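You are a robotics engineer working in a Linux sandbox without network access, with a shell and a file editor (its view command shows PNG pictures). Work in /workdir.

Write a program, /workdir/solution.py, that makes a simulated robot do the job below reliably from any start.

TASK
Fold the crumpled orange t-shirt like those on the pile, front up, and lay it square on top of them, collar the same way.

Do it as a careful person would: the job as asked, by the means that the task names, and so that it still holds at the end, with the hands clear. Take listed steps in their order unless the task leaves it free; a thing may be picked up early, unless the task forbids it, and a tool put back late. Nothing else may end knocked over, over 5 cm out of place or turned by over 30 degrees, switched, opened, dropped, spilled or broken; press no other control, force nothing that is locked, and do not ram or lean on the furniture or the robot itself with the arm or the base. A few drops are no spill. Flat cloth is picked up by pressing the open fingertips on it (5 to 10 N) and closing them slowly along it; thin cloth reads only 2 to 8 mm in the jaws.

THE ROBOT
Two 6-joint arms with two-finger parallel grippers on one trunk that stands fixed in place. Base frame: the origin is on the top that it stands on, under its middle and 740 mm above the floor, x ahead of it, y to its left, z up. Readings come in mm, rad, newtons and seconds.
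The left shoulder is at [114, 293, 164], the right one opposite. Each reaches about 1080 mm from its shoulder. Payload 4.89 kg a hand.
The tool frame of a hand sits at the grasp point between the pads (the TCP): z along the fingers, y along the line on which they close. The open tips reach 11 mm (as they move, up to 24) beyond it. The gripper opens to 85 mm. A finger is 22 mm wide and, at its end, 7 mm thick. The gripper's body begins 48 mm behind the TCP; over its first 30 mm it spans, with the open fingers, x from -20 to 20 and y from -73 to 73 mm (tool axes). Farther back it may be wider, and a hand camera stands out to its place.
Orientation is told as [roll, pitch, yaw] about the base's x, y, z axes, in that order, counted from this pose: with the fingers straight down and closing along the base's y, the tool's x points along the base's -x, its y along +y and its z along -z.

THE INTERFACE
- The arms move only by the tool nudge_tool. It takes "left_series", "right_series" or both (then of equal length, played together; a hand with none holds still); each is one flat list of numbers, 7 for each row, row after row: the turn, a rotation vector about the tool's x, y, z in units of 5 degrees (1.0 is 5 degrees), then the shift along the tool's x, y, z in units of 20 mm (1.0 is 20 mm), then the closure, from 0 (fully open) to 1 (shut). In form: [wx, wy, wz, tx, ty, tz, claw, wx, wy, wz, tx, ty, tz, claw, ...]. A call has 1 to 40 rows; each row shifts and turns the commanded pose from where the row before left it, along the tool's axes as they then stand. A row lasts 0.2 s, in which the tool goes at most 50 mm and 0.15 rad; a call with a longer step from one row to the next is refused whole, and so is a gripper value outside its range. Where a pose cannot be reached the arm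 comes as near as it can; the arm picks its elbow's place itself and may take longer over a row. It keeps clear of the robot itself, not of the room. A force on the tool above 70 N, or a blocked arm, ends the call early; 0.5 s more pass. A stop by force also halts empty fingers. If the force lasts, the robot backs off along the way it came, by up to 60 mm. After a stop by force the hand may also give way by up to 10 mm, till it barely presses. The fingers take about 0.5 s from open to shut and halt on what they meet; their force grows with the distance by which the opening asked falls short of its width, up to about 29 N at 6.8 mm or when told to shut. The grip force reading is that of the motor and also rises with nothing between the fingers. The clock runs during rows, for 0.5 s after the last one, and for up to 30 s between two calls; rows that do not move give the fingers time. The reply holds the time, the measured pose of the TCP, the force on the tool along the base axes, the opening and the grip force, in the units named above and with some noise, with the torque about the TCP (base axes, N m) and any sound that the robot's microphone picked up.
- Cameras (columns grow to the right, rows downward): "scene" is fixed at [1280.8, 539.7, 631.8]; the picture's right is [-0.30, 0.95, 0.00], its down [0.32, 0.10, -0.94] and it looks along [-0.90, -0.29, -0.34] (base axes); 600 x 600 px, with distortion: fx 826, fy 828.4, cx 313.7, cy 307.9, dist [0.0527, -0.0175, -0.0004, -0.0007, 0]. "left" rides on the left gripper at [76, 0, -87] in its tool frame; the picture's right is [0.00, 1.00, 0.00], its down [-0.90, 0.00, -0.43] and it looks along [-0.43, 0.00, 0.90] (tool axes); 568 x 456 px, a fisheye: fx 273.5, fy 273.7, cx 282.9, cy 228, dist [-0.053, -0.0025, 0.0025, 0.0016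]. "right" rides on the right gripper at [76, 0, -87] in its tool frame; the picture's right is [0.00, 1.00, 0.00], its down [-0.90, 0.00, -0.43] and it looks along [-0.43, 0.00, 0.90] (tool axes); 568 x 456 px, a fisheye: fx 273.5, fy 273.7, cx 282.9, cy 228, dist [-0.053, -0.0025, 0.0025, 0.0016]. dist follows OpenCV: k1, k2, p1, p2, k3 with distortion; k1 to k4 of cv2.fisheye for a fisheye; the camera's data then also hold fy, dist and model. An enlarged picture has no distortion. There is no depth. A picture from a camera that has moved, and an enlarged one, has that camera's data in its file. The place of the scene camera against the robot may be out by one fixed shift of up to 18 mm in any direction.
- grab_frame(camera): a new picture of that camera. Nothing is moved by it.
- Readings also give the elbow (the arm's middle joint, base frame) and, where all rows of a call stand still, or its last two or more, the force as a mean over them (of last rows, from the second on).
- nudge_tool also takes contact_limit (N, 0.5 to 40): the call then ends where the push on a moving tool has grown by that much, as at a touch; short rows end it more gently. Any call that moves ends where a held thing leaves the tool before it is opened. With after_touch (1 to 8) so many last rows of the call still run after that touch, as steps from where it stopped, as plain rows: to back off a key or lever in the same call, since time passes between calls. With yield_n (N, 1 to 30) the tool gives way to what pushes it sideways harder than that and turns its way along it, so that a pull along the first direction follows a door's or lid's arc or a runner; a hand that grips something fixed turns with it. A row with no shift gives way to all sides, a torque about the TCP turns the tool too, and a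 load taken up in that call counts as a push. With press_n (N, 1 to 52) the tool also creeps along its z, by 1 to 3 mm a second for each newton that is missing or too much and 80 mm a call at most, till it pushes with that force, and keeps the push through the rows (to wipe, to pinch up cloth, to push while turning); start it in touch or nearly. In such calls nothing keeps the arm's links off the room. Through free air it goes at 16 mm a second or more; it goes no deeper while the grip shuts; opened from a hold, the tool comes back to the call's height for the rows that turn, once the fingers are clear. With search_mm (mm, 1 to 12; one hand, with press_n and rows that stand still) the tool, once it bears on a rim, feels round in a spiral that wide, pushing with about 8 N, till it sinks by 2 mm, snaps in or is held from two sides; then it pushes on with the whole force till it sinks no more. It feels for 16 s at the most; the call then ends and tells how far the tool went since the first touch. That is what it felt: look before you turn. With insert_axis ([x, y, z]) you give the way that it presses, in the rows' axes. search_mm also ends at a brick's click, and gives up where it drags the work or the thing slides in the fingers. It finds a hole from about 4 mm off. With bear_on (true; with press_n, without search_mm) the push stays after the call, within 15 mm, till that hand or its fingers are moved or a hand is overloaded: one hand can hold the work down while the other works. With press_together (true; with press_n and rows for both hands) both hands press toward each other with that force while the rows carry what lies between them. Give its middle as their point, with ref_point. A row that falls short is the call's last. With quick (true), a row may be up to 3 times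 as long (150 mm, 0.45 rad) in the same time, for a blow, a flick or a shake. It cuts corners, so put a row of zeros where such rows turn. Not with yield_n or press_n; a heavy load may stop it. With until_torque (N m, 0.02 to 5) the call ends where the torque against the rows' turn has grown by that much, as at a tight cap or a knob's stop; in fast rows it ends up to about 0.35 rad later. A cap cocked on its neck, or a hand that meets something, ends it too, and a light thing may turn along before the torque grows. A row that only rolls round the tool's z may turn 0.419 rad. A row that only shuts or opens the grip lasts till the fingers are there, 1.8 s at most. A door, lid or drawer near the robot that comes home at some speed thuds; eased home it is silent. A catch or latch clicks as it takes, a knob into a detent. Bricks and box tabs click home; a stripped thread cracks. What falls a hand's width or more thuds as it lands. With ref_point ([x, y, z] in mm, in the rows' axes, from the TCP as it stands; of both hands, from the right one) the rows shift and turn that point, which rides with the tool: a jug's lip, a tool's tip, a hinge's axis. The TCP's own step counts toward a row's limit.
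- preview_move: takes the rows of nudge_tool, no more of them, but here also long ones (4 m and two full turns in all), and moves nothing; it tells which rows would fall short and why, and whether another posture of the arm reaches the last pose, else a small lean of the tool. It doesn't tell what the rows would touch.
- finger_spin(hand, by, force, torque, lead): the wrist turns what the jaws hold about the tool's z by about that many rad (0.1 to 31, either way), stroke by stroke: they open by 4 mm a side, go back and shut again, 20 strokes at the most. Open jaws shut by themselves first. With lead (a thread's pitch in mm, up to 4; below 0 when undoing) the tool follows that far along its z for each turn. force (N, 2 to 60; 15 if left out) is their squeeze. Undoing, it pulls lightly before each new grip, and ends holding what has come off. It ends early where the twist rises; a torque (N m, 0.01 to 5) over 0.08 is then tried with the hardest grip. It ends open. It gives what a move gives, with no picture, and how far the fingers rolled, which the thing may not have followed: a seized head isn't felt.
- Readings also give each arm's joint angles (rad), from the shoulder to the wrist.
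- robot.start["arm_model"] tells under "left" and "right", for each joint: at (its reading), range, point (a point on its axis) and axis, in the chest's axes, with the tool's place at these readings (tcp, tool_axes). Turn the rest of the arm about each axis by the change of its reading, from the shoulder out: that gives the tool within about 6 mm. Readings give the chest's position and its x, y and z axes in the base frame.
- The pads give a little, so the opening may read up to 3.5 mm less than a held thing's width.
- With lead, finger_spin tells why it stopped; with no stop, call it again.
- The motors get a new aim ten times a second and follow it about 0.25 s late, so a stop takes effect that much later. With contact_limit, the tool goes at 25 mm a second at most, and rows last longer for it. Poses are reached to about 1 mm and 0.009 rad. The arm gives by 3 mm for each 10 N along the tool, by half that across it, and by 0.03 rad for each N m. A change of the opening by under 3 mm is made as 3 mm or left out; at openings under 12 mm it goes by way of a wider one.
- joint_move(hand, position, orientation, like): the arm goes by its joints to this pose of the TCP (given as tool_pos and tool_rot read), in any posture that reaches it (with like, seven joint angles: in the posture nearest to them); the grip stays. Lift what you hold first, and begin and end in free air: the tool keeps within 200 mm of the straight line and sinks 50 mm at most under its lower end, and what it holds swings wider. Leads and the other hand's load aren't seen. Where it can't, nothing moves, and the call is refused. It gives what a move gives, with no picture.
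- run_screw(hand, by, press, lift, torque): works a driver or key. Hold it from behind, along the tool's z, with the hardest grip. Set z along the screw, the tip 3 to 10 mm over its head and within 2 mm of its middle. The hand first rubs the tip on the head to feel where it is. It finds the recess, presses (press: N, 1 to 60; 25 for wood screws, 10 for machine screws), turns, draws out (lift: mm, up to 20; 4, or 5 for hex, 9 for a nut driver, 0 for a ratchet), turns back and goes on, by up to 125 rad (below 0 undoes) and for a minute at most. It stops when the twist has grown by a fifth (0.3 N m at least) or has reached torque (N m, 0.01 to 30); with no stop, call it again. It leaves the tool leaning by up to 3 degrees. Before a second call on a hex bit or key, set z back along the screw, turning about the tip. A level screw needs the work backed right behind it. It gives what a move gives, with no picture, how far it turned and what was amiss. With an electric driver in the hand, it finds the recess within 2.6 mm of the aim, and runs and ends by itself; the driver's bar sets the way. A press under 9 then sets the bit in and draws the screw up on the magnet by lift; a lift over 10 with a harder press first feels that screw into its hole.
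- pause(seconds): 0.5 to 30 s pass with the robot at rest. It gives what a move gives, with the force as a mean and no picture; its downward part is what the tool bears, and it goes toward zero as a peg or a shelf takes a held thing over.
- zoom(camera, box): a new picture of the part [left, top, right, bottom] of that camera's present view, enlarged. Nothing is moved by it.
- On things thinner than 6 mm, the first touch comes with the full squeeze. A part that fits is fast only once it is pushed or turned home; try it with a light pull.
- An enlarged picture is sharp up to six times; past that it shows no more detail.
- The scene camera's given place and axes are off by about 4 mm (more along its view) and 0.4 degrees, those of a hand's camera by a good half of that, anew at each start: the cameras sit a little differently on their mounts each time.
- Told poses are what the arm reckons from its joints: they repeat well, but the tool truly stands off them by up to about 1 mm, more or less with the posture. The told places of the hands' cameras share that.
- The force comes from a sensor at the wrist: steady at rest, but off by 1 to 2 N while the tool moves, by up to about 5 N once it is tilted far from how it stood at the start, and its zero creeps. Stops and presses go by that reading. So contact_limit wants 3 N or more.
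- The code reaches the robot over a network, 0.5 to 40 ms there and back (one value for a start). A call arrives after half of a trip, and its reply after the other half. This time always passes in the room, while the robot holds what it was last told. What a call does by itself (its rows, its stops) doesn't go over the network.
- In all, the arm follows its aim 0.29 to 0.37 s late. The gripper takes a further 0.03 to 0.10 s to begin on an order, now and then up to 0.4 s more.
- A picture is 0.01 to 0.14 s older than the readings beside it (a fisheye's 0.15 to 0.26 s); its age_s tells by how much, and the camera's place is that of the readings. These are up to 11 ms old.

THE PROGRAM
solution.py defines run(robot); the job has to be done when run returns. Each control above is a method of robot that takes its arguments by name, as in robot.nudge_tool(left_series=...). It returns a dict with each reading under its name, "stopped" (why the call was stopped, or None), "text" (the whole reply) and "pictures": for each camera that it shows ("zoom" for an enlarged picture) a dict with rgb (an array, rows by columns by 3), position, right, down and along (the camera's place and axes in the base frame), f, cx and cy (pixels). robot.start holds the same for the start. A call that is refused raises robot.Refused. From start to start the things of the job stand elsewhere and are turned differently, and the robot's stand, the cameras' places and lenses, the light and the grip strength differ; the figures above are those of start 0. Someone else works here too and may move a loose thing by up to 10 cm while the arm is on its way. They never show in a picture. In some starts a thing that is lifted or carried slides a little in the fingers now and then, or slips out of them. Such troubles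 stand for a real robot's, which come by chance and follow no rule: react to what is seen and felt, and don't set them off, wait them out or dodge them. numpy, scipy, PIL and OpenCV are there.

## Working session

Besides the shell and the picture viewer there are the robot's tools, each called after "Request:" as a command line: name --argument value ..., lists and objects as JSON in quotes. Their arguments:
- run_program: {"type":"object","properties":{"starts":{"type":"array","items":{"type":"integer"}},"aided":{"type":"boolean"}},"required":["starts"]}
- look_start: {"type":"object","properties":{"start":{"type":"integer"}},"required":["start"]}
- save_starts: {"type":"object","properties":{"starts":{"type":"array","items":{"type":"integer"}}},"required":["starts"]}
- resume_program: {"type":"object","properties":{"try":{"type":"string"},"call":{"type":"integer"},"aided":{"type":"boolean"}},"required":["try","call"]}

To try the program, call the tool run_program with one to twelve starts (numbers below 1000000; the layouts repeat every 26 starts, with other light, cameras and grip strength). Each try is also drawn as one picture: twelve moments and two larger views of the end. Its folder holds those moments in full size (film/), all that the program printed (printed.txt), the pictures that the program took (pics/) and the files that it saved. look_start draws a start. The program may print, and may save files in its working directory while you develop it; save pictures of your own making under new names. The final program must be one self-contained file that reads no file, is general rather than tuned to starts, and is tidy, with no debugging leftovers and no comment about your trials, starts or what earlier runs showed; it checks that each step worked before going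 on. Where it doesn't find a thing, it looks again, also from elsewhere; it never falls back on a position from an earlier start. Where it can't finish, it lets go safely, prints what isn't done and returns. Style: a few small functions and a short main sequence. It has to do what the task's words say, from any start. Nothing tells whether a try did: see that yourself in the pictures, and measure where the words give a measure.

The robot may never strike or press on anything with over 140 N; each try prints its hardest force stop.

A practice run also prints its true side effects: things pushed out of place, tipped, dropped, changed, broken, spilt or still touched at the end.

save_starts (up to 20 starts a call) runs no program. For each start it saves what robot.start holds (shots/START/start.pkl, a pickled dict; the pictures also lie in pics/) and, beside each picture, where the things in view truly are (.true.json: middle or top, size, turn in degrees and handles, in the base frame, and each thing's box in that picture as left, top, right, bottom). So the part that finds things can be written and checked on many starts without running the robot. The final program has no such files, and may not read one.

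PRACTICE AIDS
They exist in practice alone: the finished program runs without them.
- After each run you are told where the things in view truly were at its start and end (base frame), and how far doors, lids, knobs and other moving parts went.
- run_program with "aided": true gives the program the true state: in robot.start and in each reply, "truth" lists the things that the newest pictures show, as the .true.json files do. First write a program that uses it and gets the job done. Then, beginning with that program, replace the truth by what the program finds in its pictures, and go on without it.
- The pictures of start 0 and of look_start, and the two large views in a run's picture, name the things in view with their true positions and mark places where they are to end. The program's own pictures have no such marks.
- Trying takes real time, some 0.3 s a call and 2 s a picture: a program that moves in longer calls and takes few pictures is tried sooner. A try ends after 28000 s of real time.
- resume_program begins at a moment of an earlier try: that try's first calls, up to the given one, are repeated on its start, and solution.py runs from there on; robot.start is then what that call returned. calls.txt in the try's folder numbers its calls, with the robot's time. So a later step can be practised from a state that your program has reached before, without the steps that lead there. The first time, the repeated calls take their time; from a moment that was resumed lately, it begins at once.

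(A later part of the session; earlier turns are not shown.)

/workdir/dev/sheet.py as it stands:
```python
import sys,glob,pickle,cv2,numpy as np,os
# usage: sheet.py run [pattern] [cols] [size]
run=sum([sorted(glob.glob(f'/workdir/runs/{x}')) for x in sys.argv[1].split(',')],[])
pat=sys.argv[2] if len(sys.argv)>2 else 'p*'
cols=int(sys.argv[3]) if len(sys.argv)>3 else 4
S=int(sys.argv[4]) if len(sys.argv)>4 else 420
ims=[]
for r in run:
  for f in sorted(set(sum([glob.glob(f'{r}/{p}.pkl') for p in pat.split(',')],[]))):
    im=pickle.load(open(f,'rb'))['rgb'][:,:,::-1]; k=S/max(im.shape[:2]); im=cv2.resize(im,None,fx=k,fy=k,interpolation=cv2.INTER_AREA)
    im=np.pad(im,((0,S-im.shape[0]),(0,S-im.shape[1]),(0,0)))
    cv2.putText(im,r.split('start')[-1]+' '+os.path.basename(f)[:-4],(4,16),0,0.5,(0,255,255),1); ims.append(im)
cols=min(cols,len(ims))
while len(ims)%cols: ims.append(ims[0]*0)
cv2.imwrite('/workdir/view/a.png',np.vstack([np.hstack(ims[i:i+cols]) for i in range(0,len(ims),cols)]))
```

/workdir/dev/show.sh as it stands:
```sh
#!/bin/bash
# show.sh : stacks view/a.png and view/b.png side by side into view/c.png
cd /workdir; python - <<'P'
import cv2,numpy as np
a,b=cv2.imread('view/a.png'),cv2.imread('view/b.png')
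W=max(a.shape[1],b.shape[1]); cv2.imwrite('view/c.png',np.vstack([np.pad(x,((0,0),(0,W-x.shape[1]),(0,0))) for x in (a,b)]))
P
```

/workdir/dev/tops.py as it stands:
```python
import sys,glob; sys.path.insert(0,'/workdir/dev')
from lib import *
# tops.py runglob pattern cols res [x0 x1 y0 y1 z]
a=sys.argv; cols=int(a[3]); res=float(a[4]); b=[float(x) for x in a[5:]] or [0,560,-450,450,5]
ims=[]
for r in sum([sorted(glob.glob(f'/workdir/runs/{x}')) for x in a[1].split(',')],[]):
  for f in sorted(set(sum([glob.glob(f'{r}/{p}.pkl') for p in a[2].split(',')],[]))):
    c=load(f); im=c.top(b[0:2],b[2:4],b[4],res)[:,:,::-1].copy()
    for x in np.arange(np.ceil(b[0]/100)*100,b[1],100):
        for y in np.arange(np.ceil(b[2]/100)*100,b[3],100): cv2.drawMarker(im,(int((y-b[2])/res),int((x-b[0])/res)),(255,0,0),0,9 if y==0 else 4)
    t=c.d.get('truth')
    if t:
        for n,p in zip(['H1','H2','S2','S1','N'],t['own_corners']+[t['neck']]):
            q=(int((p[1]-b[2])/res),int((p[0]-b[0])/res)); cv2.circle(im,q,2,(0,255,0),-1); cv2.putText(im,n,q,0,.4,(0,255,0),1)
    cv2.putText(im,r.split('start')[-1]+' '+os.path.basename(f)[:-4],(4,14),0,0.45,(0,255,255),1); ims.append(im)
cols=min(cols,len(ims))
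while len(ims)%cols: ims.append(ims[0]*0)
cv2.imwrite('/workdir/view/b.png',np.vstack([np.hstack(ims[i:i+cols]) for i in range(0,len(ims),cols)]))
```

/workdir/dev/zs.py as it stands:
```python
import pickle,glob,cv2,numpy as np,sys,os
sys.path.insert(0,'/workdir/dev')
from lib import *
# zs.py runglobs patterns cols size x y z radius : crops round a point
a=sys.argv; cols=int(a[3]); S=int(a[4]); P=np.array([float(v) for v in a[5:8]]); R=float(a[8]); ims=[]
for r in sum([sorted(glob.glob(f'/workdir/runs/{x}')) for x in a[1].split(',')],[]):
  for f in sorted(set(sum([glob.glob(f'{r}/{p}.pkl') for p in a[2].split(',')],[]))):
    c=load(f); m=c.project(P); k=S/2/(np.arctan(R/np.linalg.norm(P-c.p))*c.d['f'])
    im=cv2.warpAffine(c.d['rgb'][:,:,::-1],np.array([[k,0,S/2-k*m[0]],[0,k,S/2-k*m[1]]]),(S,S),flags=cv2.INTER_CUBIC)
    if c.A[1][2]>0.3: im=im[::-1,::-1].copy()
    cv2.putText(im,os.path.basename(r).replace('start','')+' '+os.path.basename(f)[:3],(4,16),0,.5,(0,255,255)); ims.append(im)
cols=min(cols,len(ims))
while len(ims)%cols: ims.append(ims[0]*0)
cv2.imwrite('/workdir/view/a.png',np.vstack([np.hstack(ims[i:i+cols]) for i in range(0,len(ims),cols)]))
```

View /workdir/view/a.png

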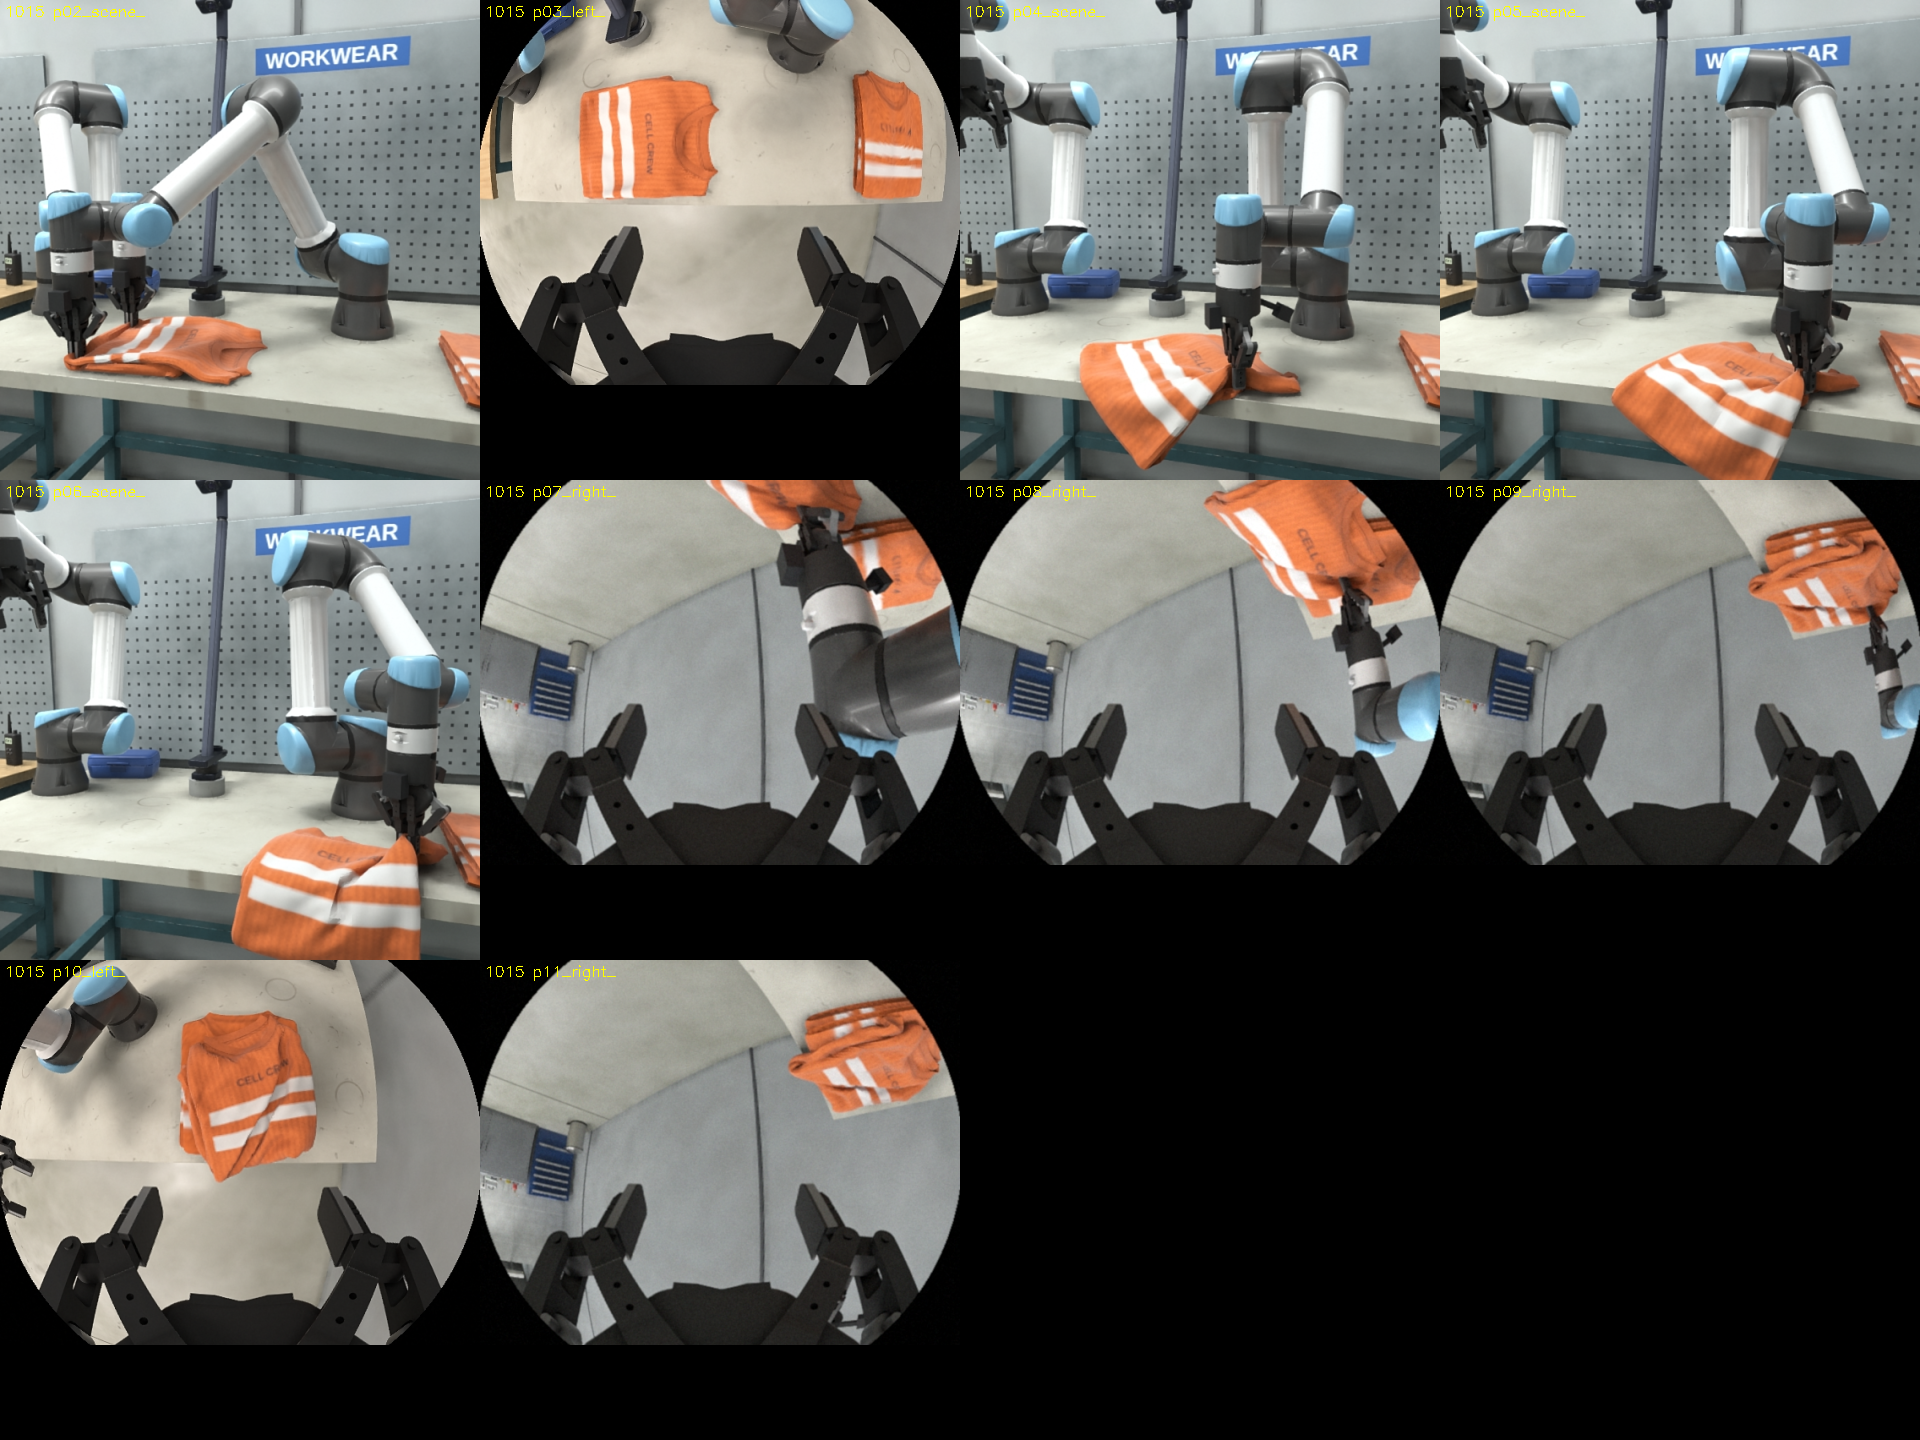

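```bash
cd /workdir && ls runs/011_start1015/*.pkl runs/012*/*.pkl runs/013*/*.pkl | xargs -n1 basename | tr '\n' ' '; python dev/zs.py '011_start1015,011_start14' 'p*scene_fold_half*' 6 320 300 0 120 420; cp view/a.png view/b.png;  python dev/zs.py '012*,013*' 'p*scene*' 6 320 300 0 120 420; dev/show.sh
```

```text
p00_left_survey.pkl p01_right_survey.pkl p02_left_survey.pkl p03_right_survey.pkl p04_left_pick_up.pkl p05_right_pick_up.pkl p06_right_take_lowest_corner.pkl p07_right_take_lowest_corner.pkl p08_right_take_lowest_corner.pkl p09_scene_take_shoulder.pkl p10_left_take_shoulder.pkl p11_scene_take_shoulder.pkl p12_scene_take_shoulder.pkl p13_scene_take_shoulder.pkl p14_scene_lay_open.pkl p15_left_lay_open.pkl p16_right_lay_open.pkl p17_scene_lay_open.pkl p18_scene_lay_open.pkl p19_scene_lay_open.pkl p20_scene_lay_open.pkl p21_left_lay_open.pkl p22_right_lay_open.pkl p23_scene_lay_open.pkl p24_scene_fold_sides.pkl p25_scene_fold_sides.pkl p26_scene_fold_sides.pkl p27_left_fold_half.pkl p28_right_fold_half.pkl p29_scene_fold_half.pkl p30_scene_fold_half.pkl p31_scene_fold_half.pkl p32_left_stack.pkl p33_right_stack.pkl p00_left_.pkl p01_right_.pkl p02_scene_.pkl p03_scene_.pkl p04_scene_.pkl p05_scene_.pkl p06_left_.pkl p07_right_.pkl ls: cannot access 'runs/012*/*.pkl': No such file or directory
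bash: dev/show.sh: Permission denied
```

View /workdir/view/c.png

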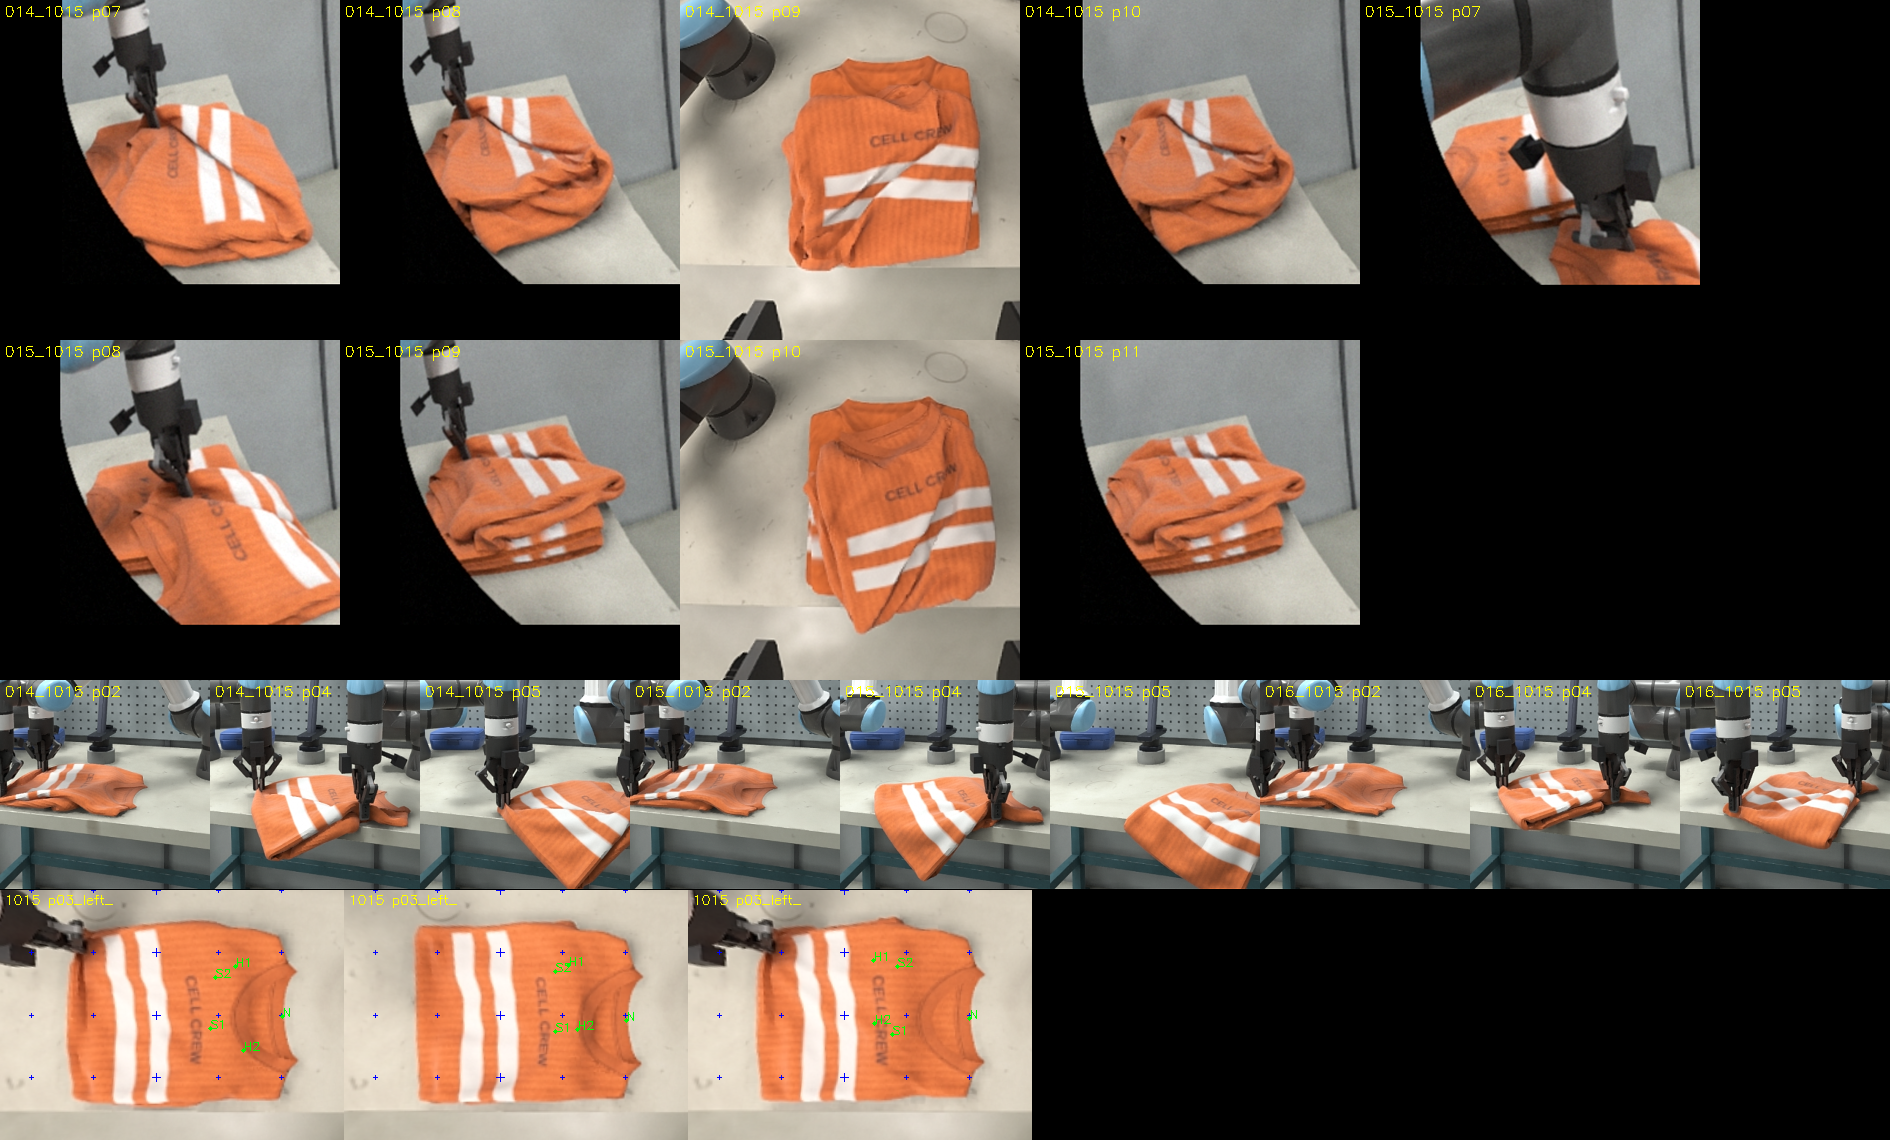

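```bash
cd /workdir && chmod +x dev/*.sh; dev/show.sh
```

```text
(no output)
```

View /workdir/view/c.png

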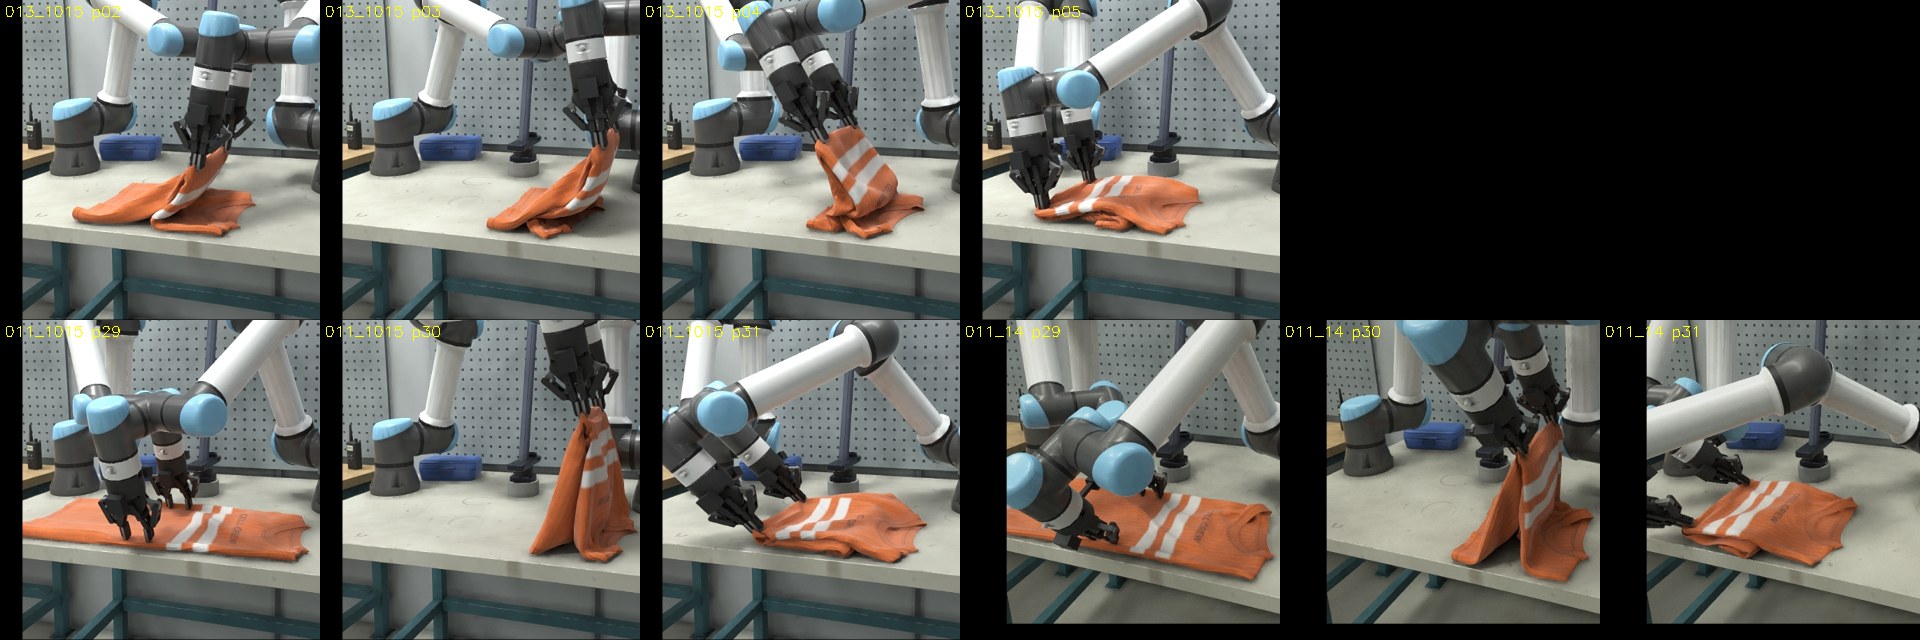

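```bash
cd /workdir && which gcc g++ cc; python -c "import numba" ; python dev/tops.py '011*' 'p*left_take_shoulder*' 3 1.6 60 520 -480 480 5; python dev/zs.py '011_start1015,011_start1008,011_start10,011_start18' 'p*scene_take_shoulder*' 8 225 300 0 300 520; dev/show.sh; grep -A12 "== take_shoulder" runs/011_start1008/log.txt | cut -c1-190
```

```text
== take_shoulder
  #27 mv20 t=50.0 r=566 L[400 398  52] F[ 0.1 -3.   2.1] w4.8 R[ 400 -300  402] F[ 0.1  1.8 -2.9] w2.4 
  #28 p09 scene [[360, -115, 6], [416, -319, 398], [334, -227, 1], [398, 404, 24], [244, 91, 2]] 427.0
  #29 mv7 t=52.1 r=597 L[399 415 148] F[ 0.3 -0.1  0.5] w40.0 
  #30 mv8 t=54.4 r=618 L[340 131 401] F[-0.5  0.1 -0.1] w85.2 
  #31 p10 left [[319, -228, 6], [415, -320, 398], [293, -299, 1], [373, 244, 9], [258, 12, 2]] 428.0
  #32 mv9 t=57.1 r=645 L[247 -95  27] F[-0.1 -0.8  0.9] w45.2 
  #33 p11 scene [[319, -228, 6], [415, -320, 398], [293, -299, 1], [373, 244, 9], [258, 12, 2]] 428.0
  #34 mv6 t=59.7 r=680 L[249 -94  27] F[-1.1  0.8  4.4] w4.0 
  #35 mv15 t=63.6 r=737 L[329 285 608] F[ 0.7 -1.1 -0.2] w4.0 R[ 330 -284  610] F[ 0.3  0.2 -1.4] w2.4 
  #36 p12 scene [[293, 161, 542], [345, -305, 607], [301, 164, 377], [316, 262, 137], [355, 306, 514]] 635.0
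  #37 mv19 t=66.3 r=770 L[330 319 608] F[ 0.3 -3.6 -0.2] w4.0 R[ 330 -317  610] F[ 0.2  2.2 -1.2] w2.4 stopped in row 11 (left hand): the force on the tool changed by as much as was asked; t
  #38 p13 scene [[308, 146, 581], [346, -336, 608], [309, 162, 406], [366, 254, 137], [346, 336, 510]] 635.0which: no gcc in (/usr/local/sbin:/usr/local/bin:/usr/sbin:/usr/bin:/sbin:/bin)
which: no g++ in (/usr/local/sbin:/usr/local/bin:/usr/sbin:/usr/bin:/sbin:/bin)
which: no cc in (/usr/local/sbin:/usr/local/bin:/usr/sbin:/usr/bin:/sbin:/bin)
Traceback (most recent call last):
  File "<string>", line 1, in <module>
    import numba
ModuleNotFoundError: No module named 'numba'
```

View /workdir/view/c.png

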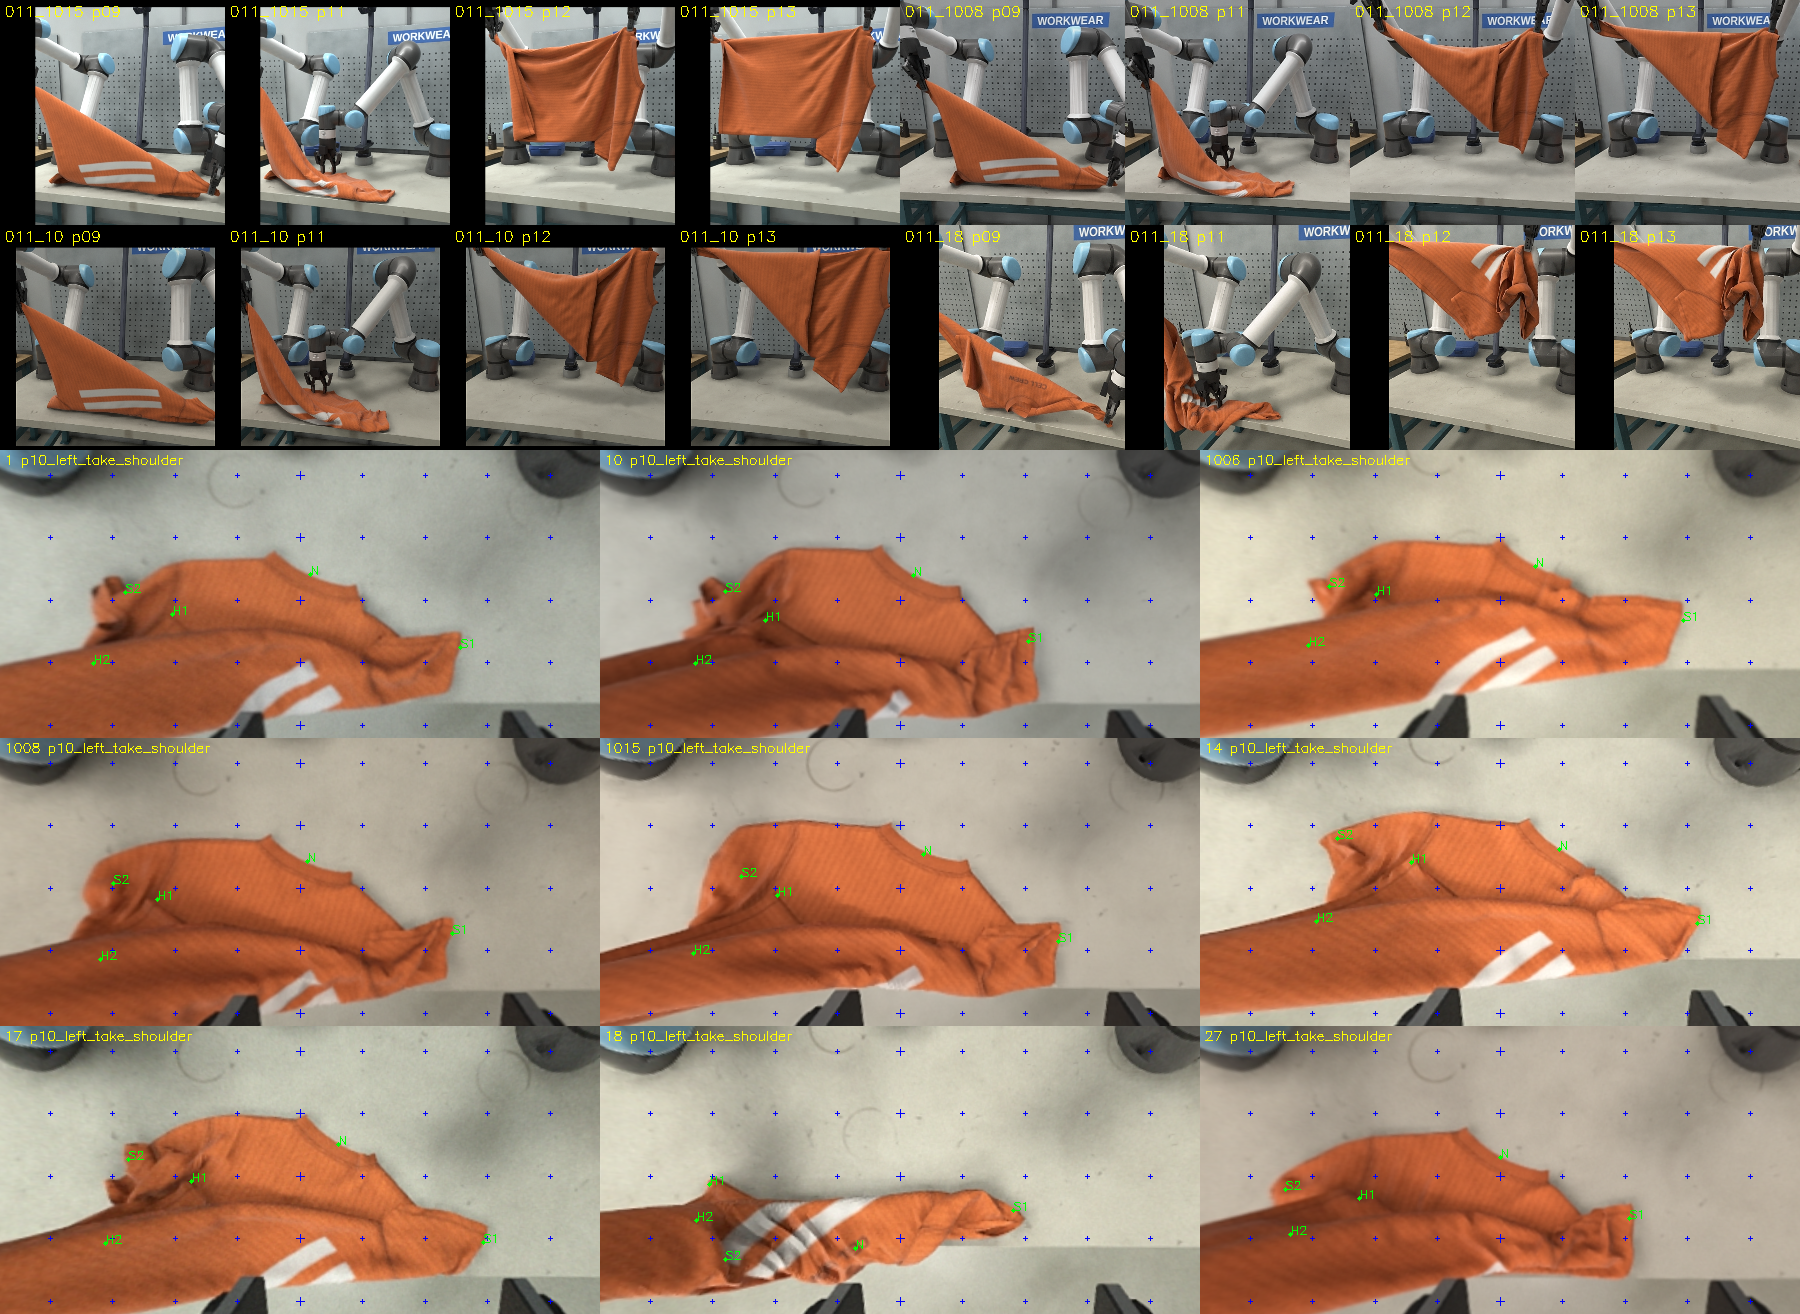

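```bash
cd /workdir && python dev/zs.py '016*' 'p04*,p05*,p06*,p09*' 4 450 320 170 20 300; cp view/a.png view/b.png; python dev/zs.py '015*' 'p04*,p05*,p07*,p08*' 4 450 380 400 20 380; dev/show.sh
```

```text
(no output)
```

View /workdir/view/c.png

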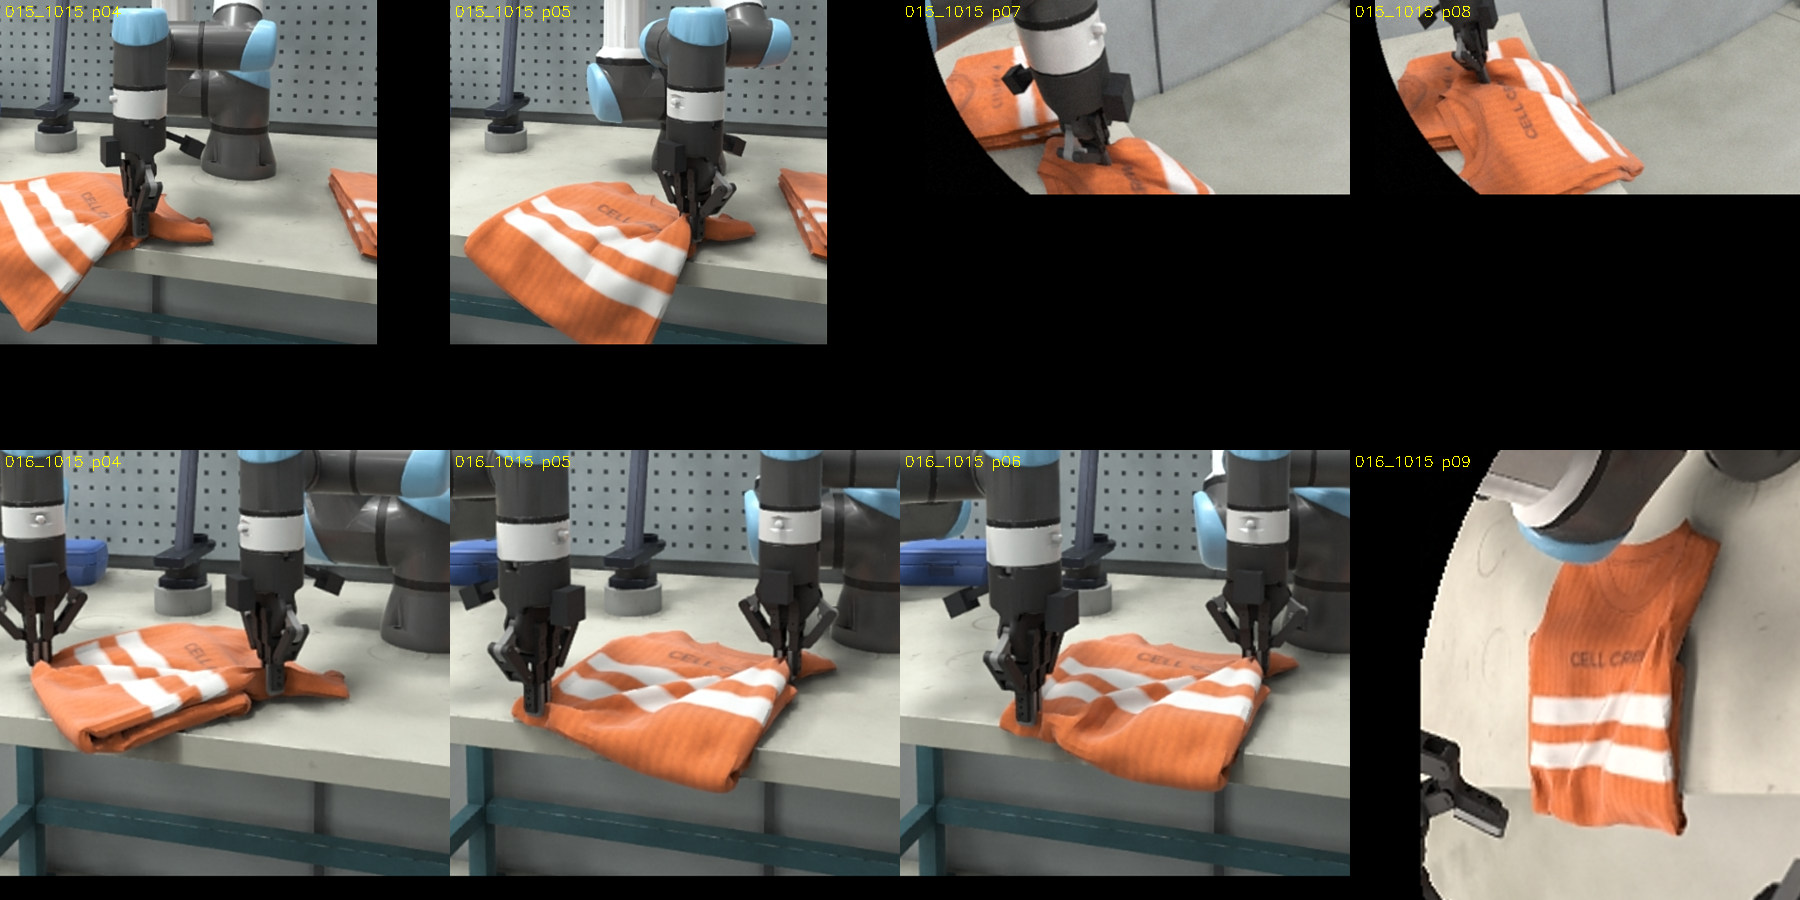

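View /workdir/runs/016_start1015/film.png

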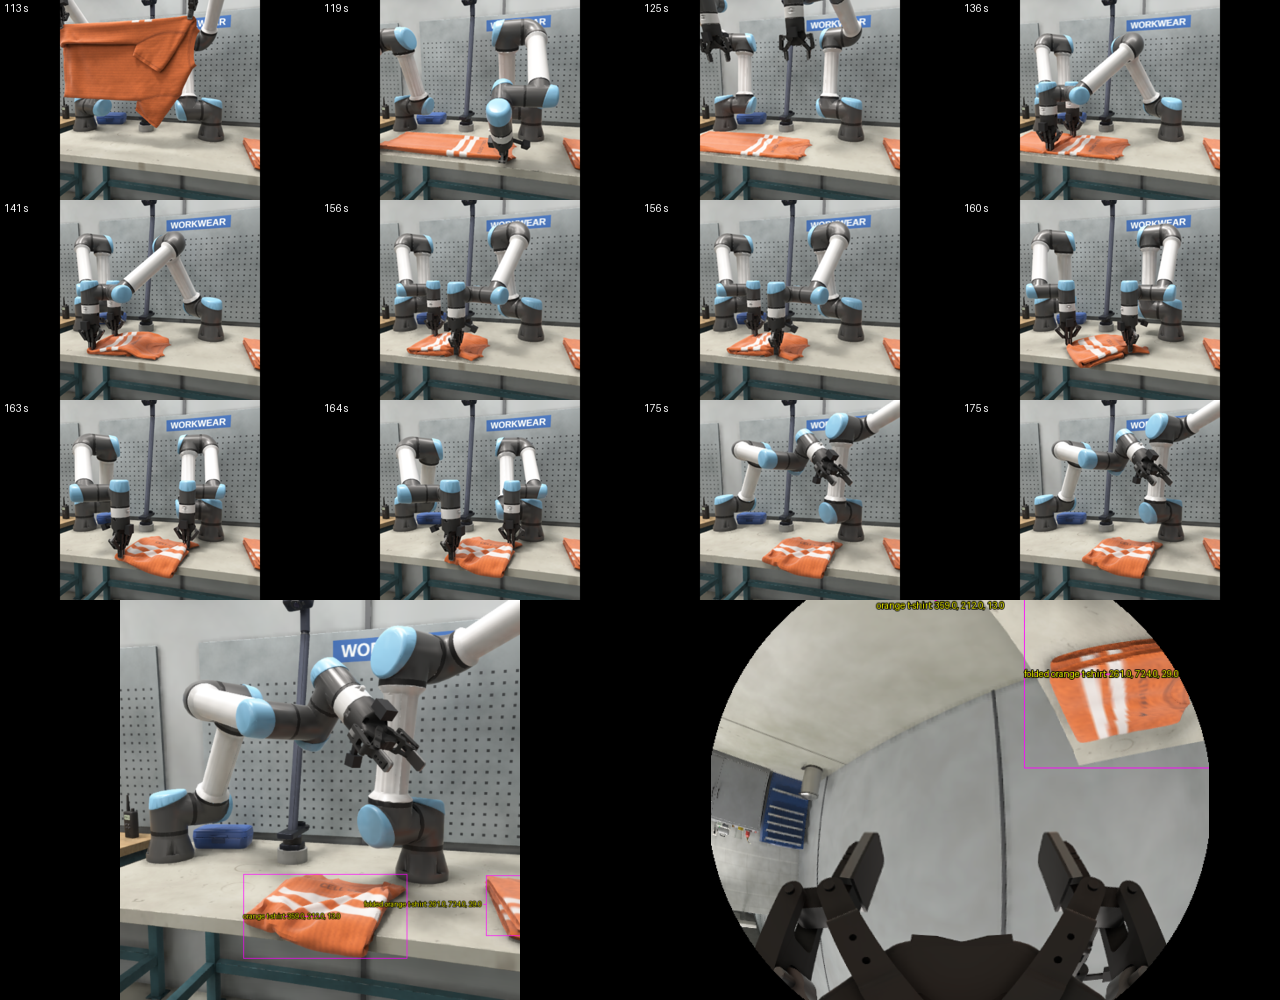

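```bash
cd /workdir && for s in 26 8 11; do echo "--- $s"; grep -v "^    \|File" runs/011_start$s/log.txt | tail -n +9 | cut -c1-220; done; python dev/sheet.py '011_start26,011_start8,011_start11' 'p0[4-9]*,p1*' 5 380
```

```text
--- 26
  #7 p03 right
  folded_shape -> Rectangle(centre=([209.8, 723.7]), collar=([-1., -0.]), length=357.7, width=283.8)
  bench_edge -> 412.0
  survey -> (Rectangle(centre=([209.8, 723.7]), collar=([-1., -0.]), length=357.7, width=283.8), (412.0))
== pick_up
  #8 mv9 t=8.5 r=21 L[382 190 430] F[ 0.6  0.6 -0.9] w85.2 R[ 380 -190  430] F[ 0.3  0.4 -0.4] w85.2 
  #9 p04 left [[269, 109, 2], [349, 159, 2], [225, 181, 1], [313, -5, 1], [226, 129, 3]] 125.0
  #10 p05 right
  loose_tip -> ('left', ([295.4, -12. ]), [([[ 0.7, -0.7, 0. ], [-0.7, -0.7, 0. ], [ 0. , 0. , -1. ]]), ([[ 0.7, -0.7, 0.1], [-0.7, -0.7, -0.1], [ 0.2, 0. , -1. ]]), ([[ 0.7, -0.7, -0.1], [-0.7, -0.7, 0.1], [-0.2, -
  #11 mv3 t=10.1 r=28 R[ 450 -400  399] F[ 0.4  0.1 -0.4] w85.2 
  #12 mv4 t=11.5 r=29 L[296 -13 206] F[ 0.2 -0.1 -0.1] w70.1 
  #13 mv6 t=13.4 r=32 L[295 -13  20] F[-0.1  0.   0.2] w70.1 
  #14 mv6 t=20.7 r=178 L[295 -12  26] F[ 0.1 -0.2 -0.3] w5.9 
  #15 mv4 t=22.2 r=201 L[296 -12 175] F[ 0.2 -0.5 -0.6] w5.9 
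  pick_up -> left
  #16 mv29 t=28.6 r=331 L[ 303  118 1020] F[ 2.  -0.2 -1. ] w4.3 R[441 -74 335] F[-0.1  0.3  0.8] w85.2 
== take_lowest_corner
  #17 mv2 t=29.7 r=346 R[444 -76 333] F[-0.1  0.9  0.5] w85.2 
  #18 p06 right
  #19 mv3 t=31.0 r=365 R[ 336 -118  334] F[0.2 0.  0.7] w85.2 
  #20 p07 right
  lowest_corner -> [248.2 86.8 363.6]
  #21 mv11 t=34.1 r=403 R[186  -3 328] F[ 1.4 -0.7  0.3] w85.2 
  #22 p08 right
  lowest_corner -> [266.7 26.1 355.6]
  #23 mv4 t=35.8 r=426 R[267  26 356] F[ 0.9 -1.1  0.5] w85.2 
  #24 mv3 t=37.1 r=440 R[267  26 364] F[ 0.8 -1.  -0.3] w0.0 
  !! an arm has no room for a move ('right', 'foot', -6, '2/3', array([204.2, -63.8, 328.7]), array([ 0.5, -0.4,  2.9,  3.9,  1.1, -0. ])) ('between', np.float64(332.5250423507551))
ne 862, in g
<run_path>.Setback: an arm has no room for a move

END 37.1
--- 8
  #7 p03 right
  folded_shape -> Rectangle(centre=([212.7, 722.9]), collar=([-1., -0.]), length=355.4, width=282.0)
  bench_edge -> 412.0
  survey -> (Rectangle(centre=([212.7, 722.9]), collar=([-1., -0.]), length=355.4, width=282.0), (412.0))
== pick_up
  #8 mv9 t=7.9 r=17 L[379 190 430] F[ 0.3  0.3 -0.1] w85.3 R[ 380 -190  432] F[ 0.9 -0.2 -0.3] w85.3 
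  #9 p04 left [[220, 103, 2], [295, 160, 2], [170, 171, 1], [274, -7, 1], [176, 119, 3]] 126.0
  #10 p05 right
  loose_tip -> ('left', ([259. , -17.2]), [([[ 0.7, -0.7, 0. ], [-0.7, -0.7, 0. ], [ 0. , 0. , -1. ]]), ([[ 0.7, -0.7, 0.1], [-0.7, -0.7, -0.1], [ 0.2, 0. , -1. ]]), ([[ 0.7, -0.7, -0.1], [-0.7, -0.7, 0.1], [-0.2, -
  #11 mv3 t=9.4 r=22 R[ 450 -400  400] F[0.1 0.  0.2] w85.3 
  #12 mv4 t=10.8 r=23 L[259 -16 205] F[-0.2  0.5  0.7] w70.3 
  #13 mv6 t=12.6 r=31 L[259 -19  20] F[ 0.   0.3 -0.1] w70.3 
  #14 mv6 t=15.5 r=78 L[259 -17  26] F[ 0.4  0.6 -0.2] w4.4 
  #15 mv4 t=16.9 r=102 L[259 -17 176] F[ 0.  -0.1 -0.6] w4.4 
  pick_up -> left
  #16 mv28 t=23.1 r=218 L[ 298  120 1020] F[4.  0.4 0. ] w4.4 R[441 -74 333] F[ 1.6 -1.3 -1.1] w85.3 
== take_lowest_corner
  #17 mv2 t=24.1 r=231 R[438 -74 334] F[ 2.2 -0.9 -1.1] w85.3 
  #18 p06 right
  #19 mv3 t=25.3 r=249 R[ 332 -118  334] F[ 0.7 -0.5  0.4] w85.3 
  #20 p07 right
  lowest_corner -> [238.7 100.1 364.1]
  #21 mv11 t=28.3 r=283 R[179   7 328] F[-1.8  0.3  0.7] w85.3 
  #22 p08 right
  lowest_corner -> [262.1 24.6 352.1]
  #23 mv4 t=29.8 r=303 R[262  25 352] F[-2.  -0.1  0.3] w85.3 
  #24 mv3 t=31.0 r=314 R[262  25 362] F[-1.7  0.3  0.4] w0.0 
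  !! an arm has no room for a move ('right', 'foot', -18, '2/3', array([202.6, -67.1, 326.3]), array([ 0.4, -0.5,  2.9,  3.9,  1. , -0.1])) ('between', np.float64(335.7449378905442))
ne 862, in g
<run_path>.Setback: an arm has no room for a move

END 31.0
--- 11
  #7 p03 right
  folded_shape -> Rectangle(centre=([ 138.3, -675.8]), collar=([1., 0.]), length=368.5, width=282.3)
  survey -> (Rectangle(centre=([ 138.3, -675.8]), collar=([1., 0.]), length=368.5, width=282.3), 420)
== pick_up
  #8 mv9 t=8.3 r=24 L[379 190 428] F[0.6 0.9 0.5] w85.3 R[ 379 -190  430] F[ 0.4 -0.6  0.9] w85.3 
  #9 p04 left [[149, -10, 2], [96, -87, 2], [218, -59, 1], [65, 78, 1], [197, -11, 3]] 126.0
  #10 p05 right
  loose_tip -> ('left', ([77.5, 90.8]), [([[-0.9, 0.5, 0. ], [ 0.5, 0.9, 0. ], [ 0. , 0. , -1. ]]), ([[-0.8, 0.5, -0.1], [ 0.5, 0.9, 0.1], [ 0.2, 0. , -1. ]]), ([[-0.8, 0.5, 0.1], [ 0.5, 0.9, -0.1], [-0.2, -0. , -1.
  #11 mv3 t=9.9 r=30 R[ 449 -400  400] F[ 0.3 -0.4  0.1] w85.3 
  #12 mv5 t=11.6 r=32 L[ 71  94 209] F[-1.  -1.4 -0.6] w69.8 
  #13 mv6 t=13.4 r=44 L[70 94 24] F[-0.4 -1.  -0.6] w69.8 
  #14 mv6 t=14.3 r=45 L[70 94 24] F[-0.3 -1.  -0.5] w69.8  left hand out of reach, approached as far as the arm can: row 1 (row 1: the arm would meet the robot's body; short by 5.
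  #15 mv4 t=15.8 r=76 L[ 70  95 174] F[-0.7 -1.6 -0.8] w0.0 
  pick_up -> left
  #16 mv29 t=22.2 r=90 L[ 294  120 1022] F[-0.6 -0.9 -2.1] w0.0 R[441 -74 333] F[-1.3 -0.8  1.1] w85.3 
  !! the shirt slipped out of the hand
^^^
<run_path>.Setback: the shirt slipped out of the hand

END 22.2
```

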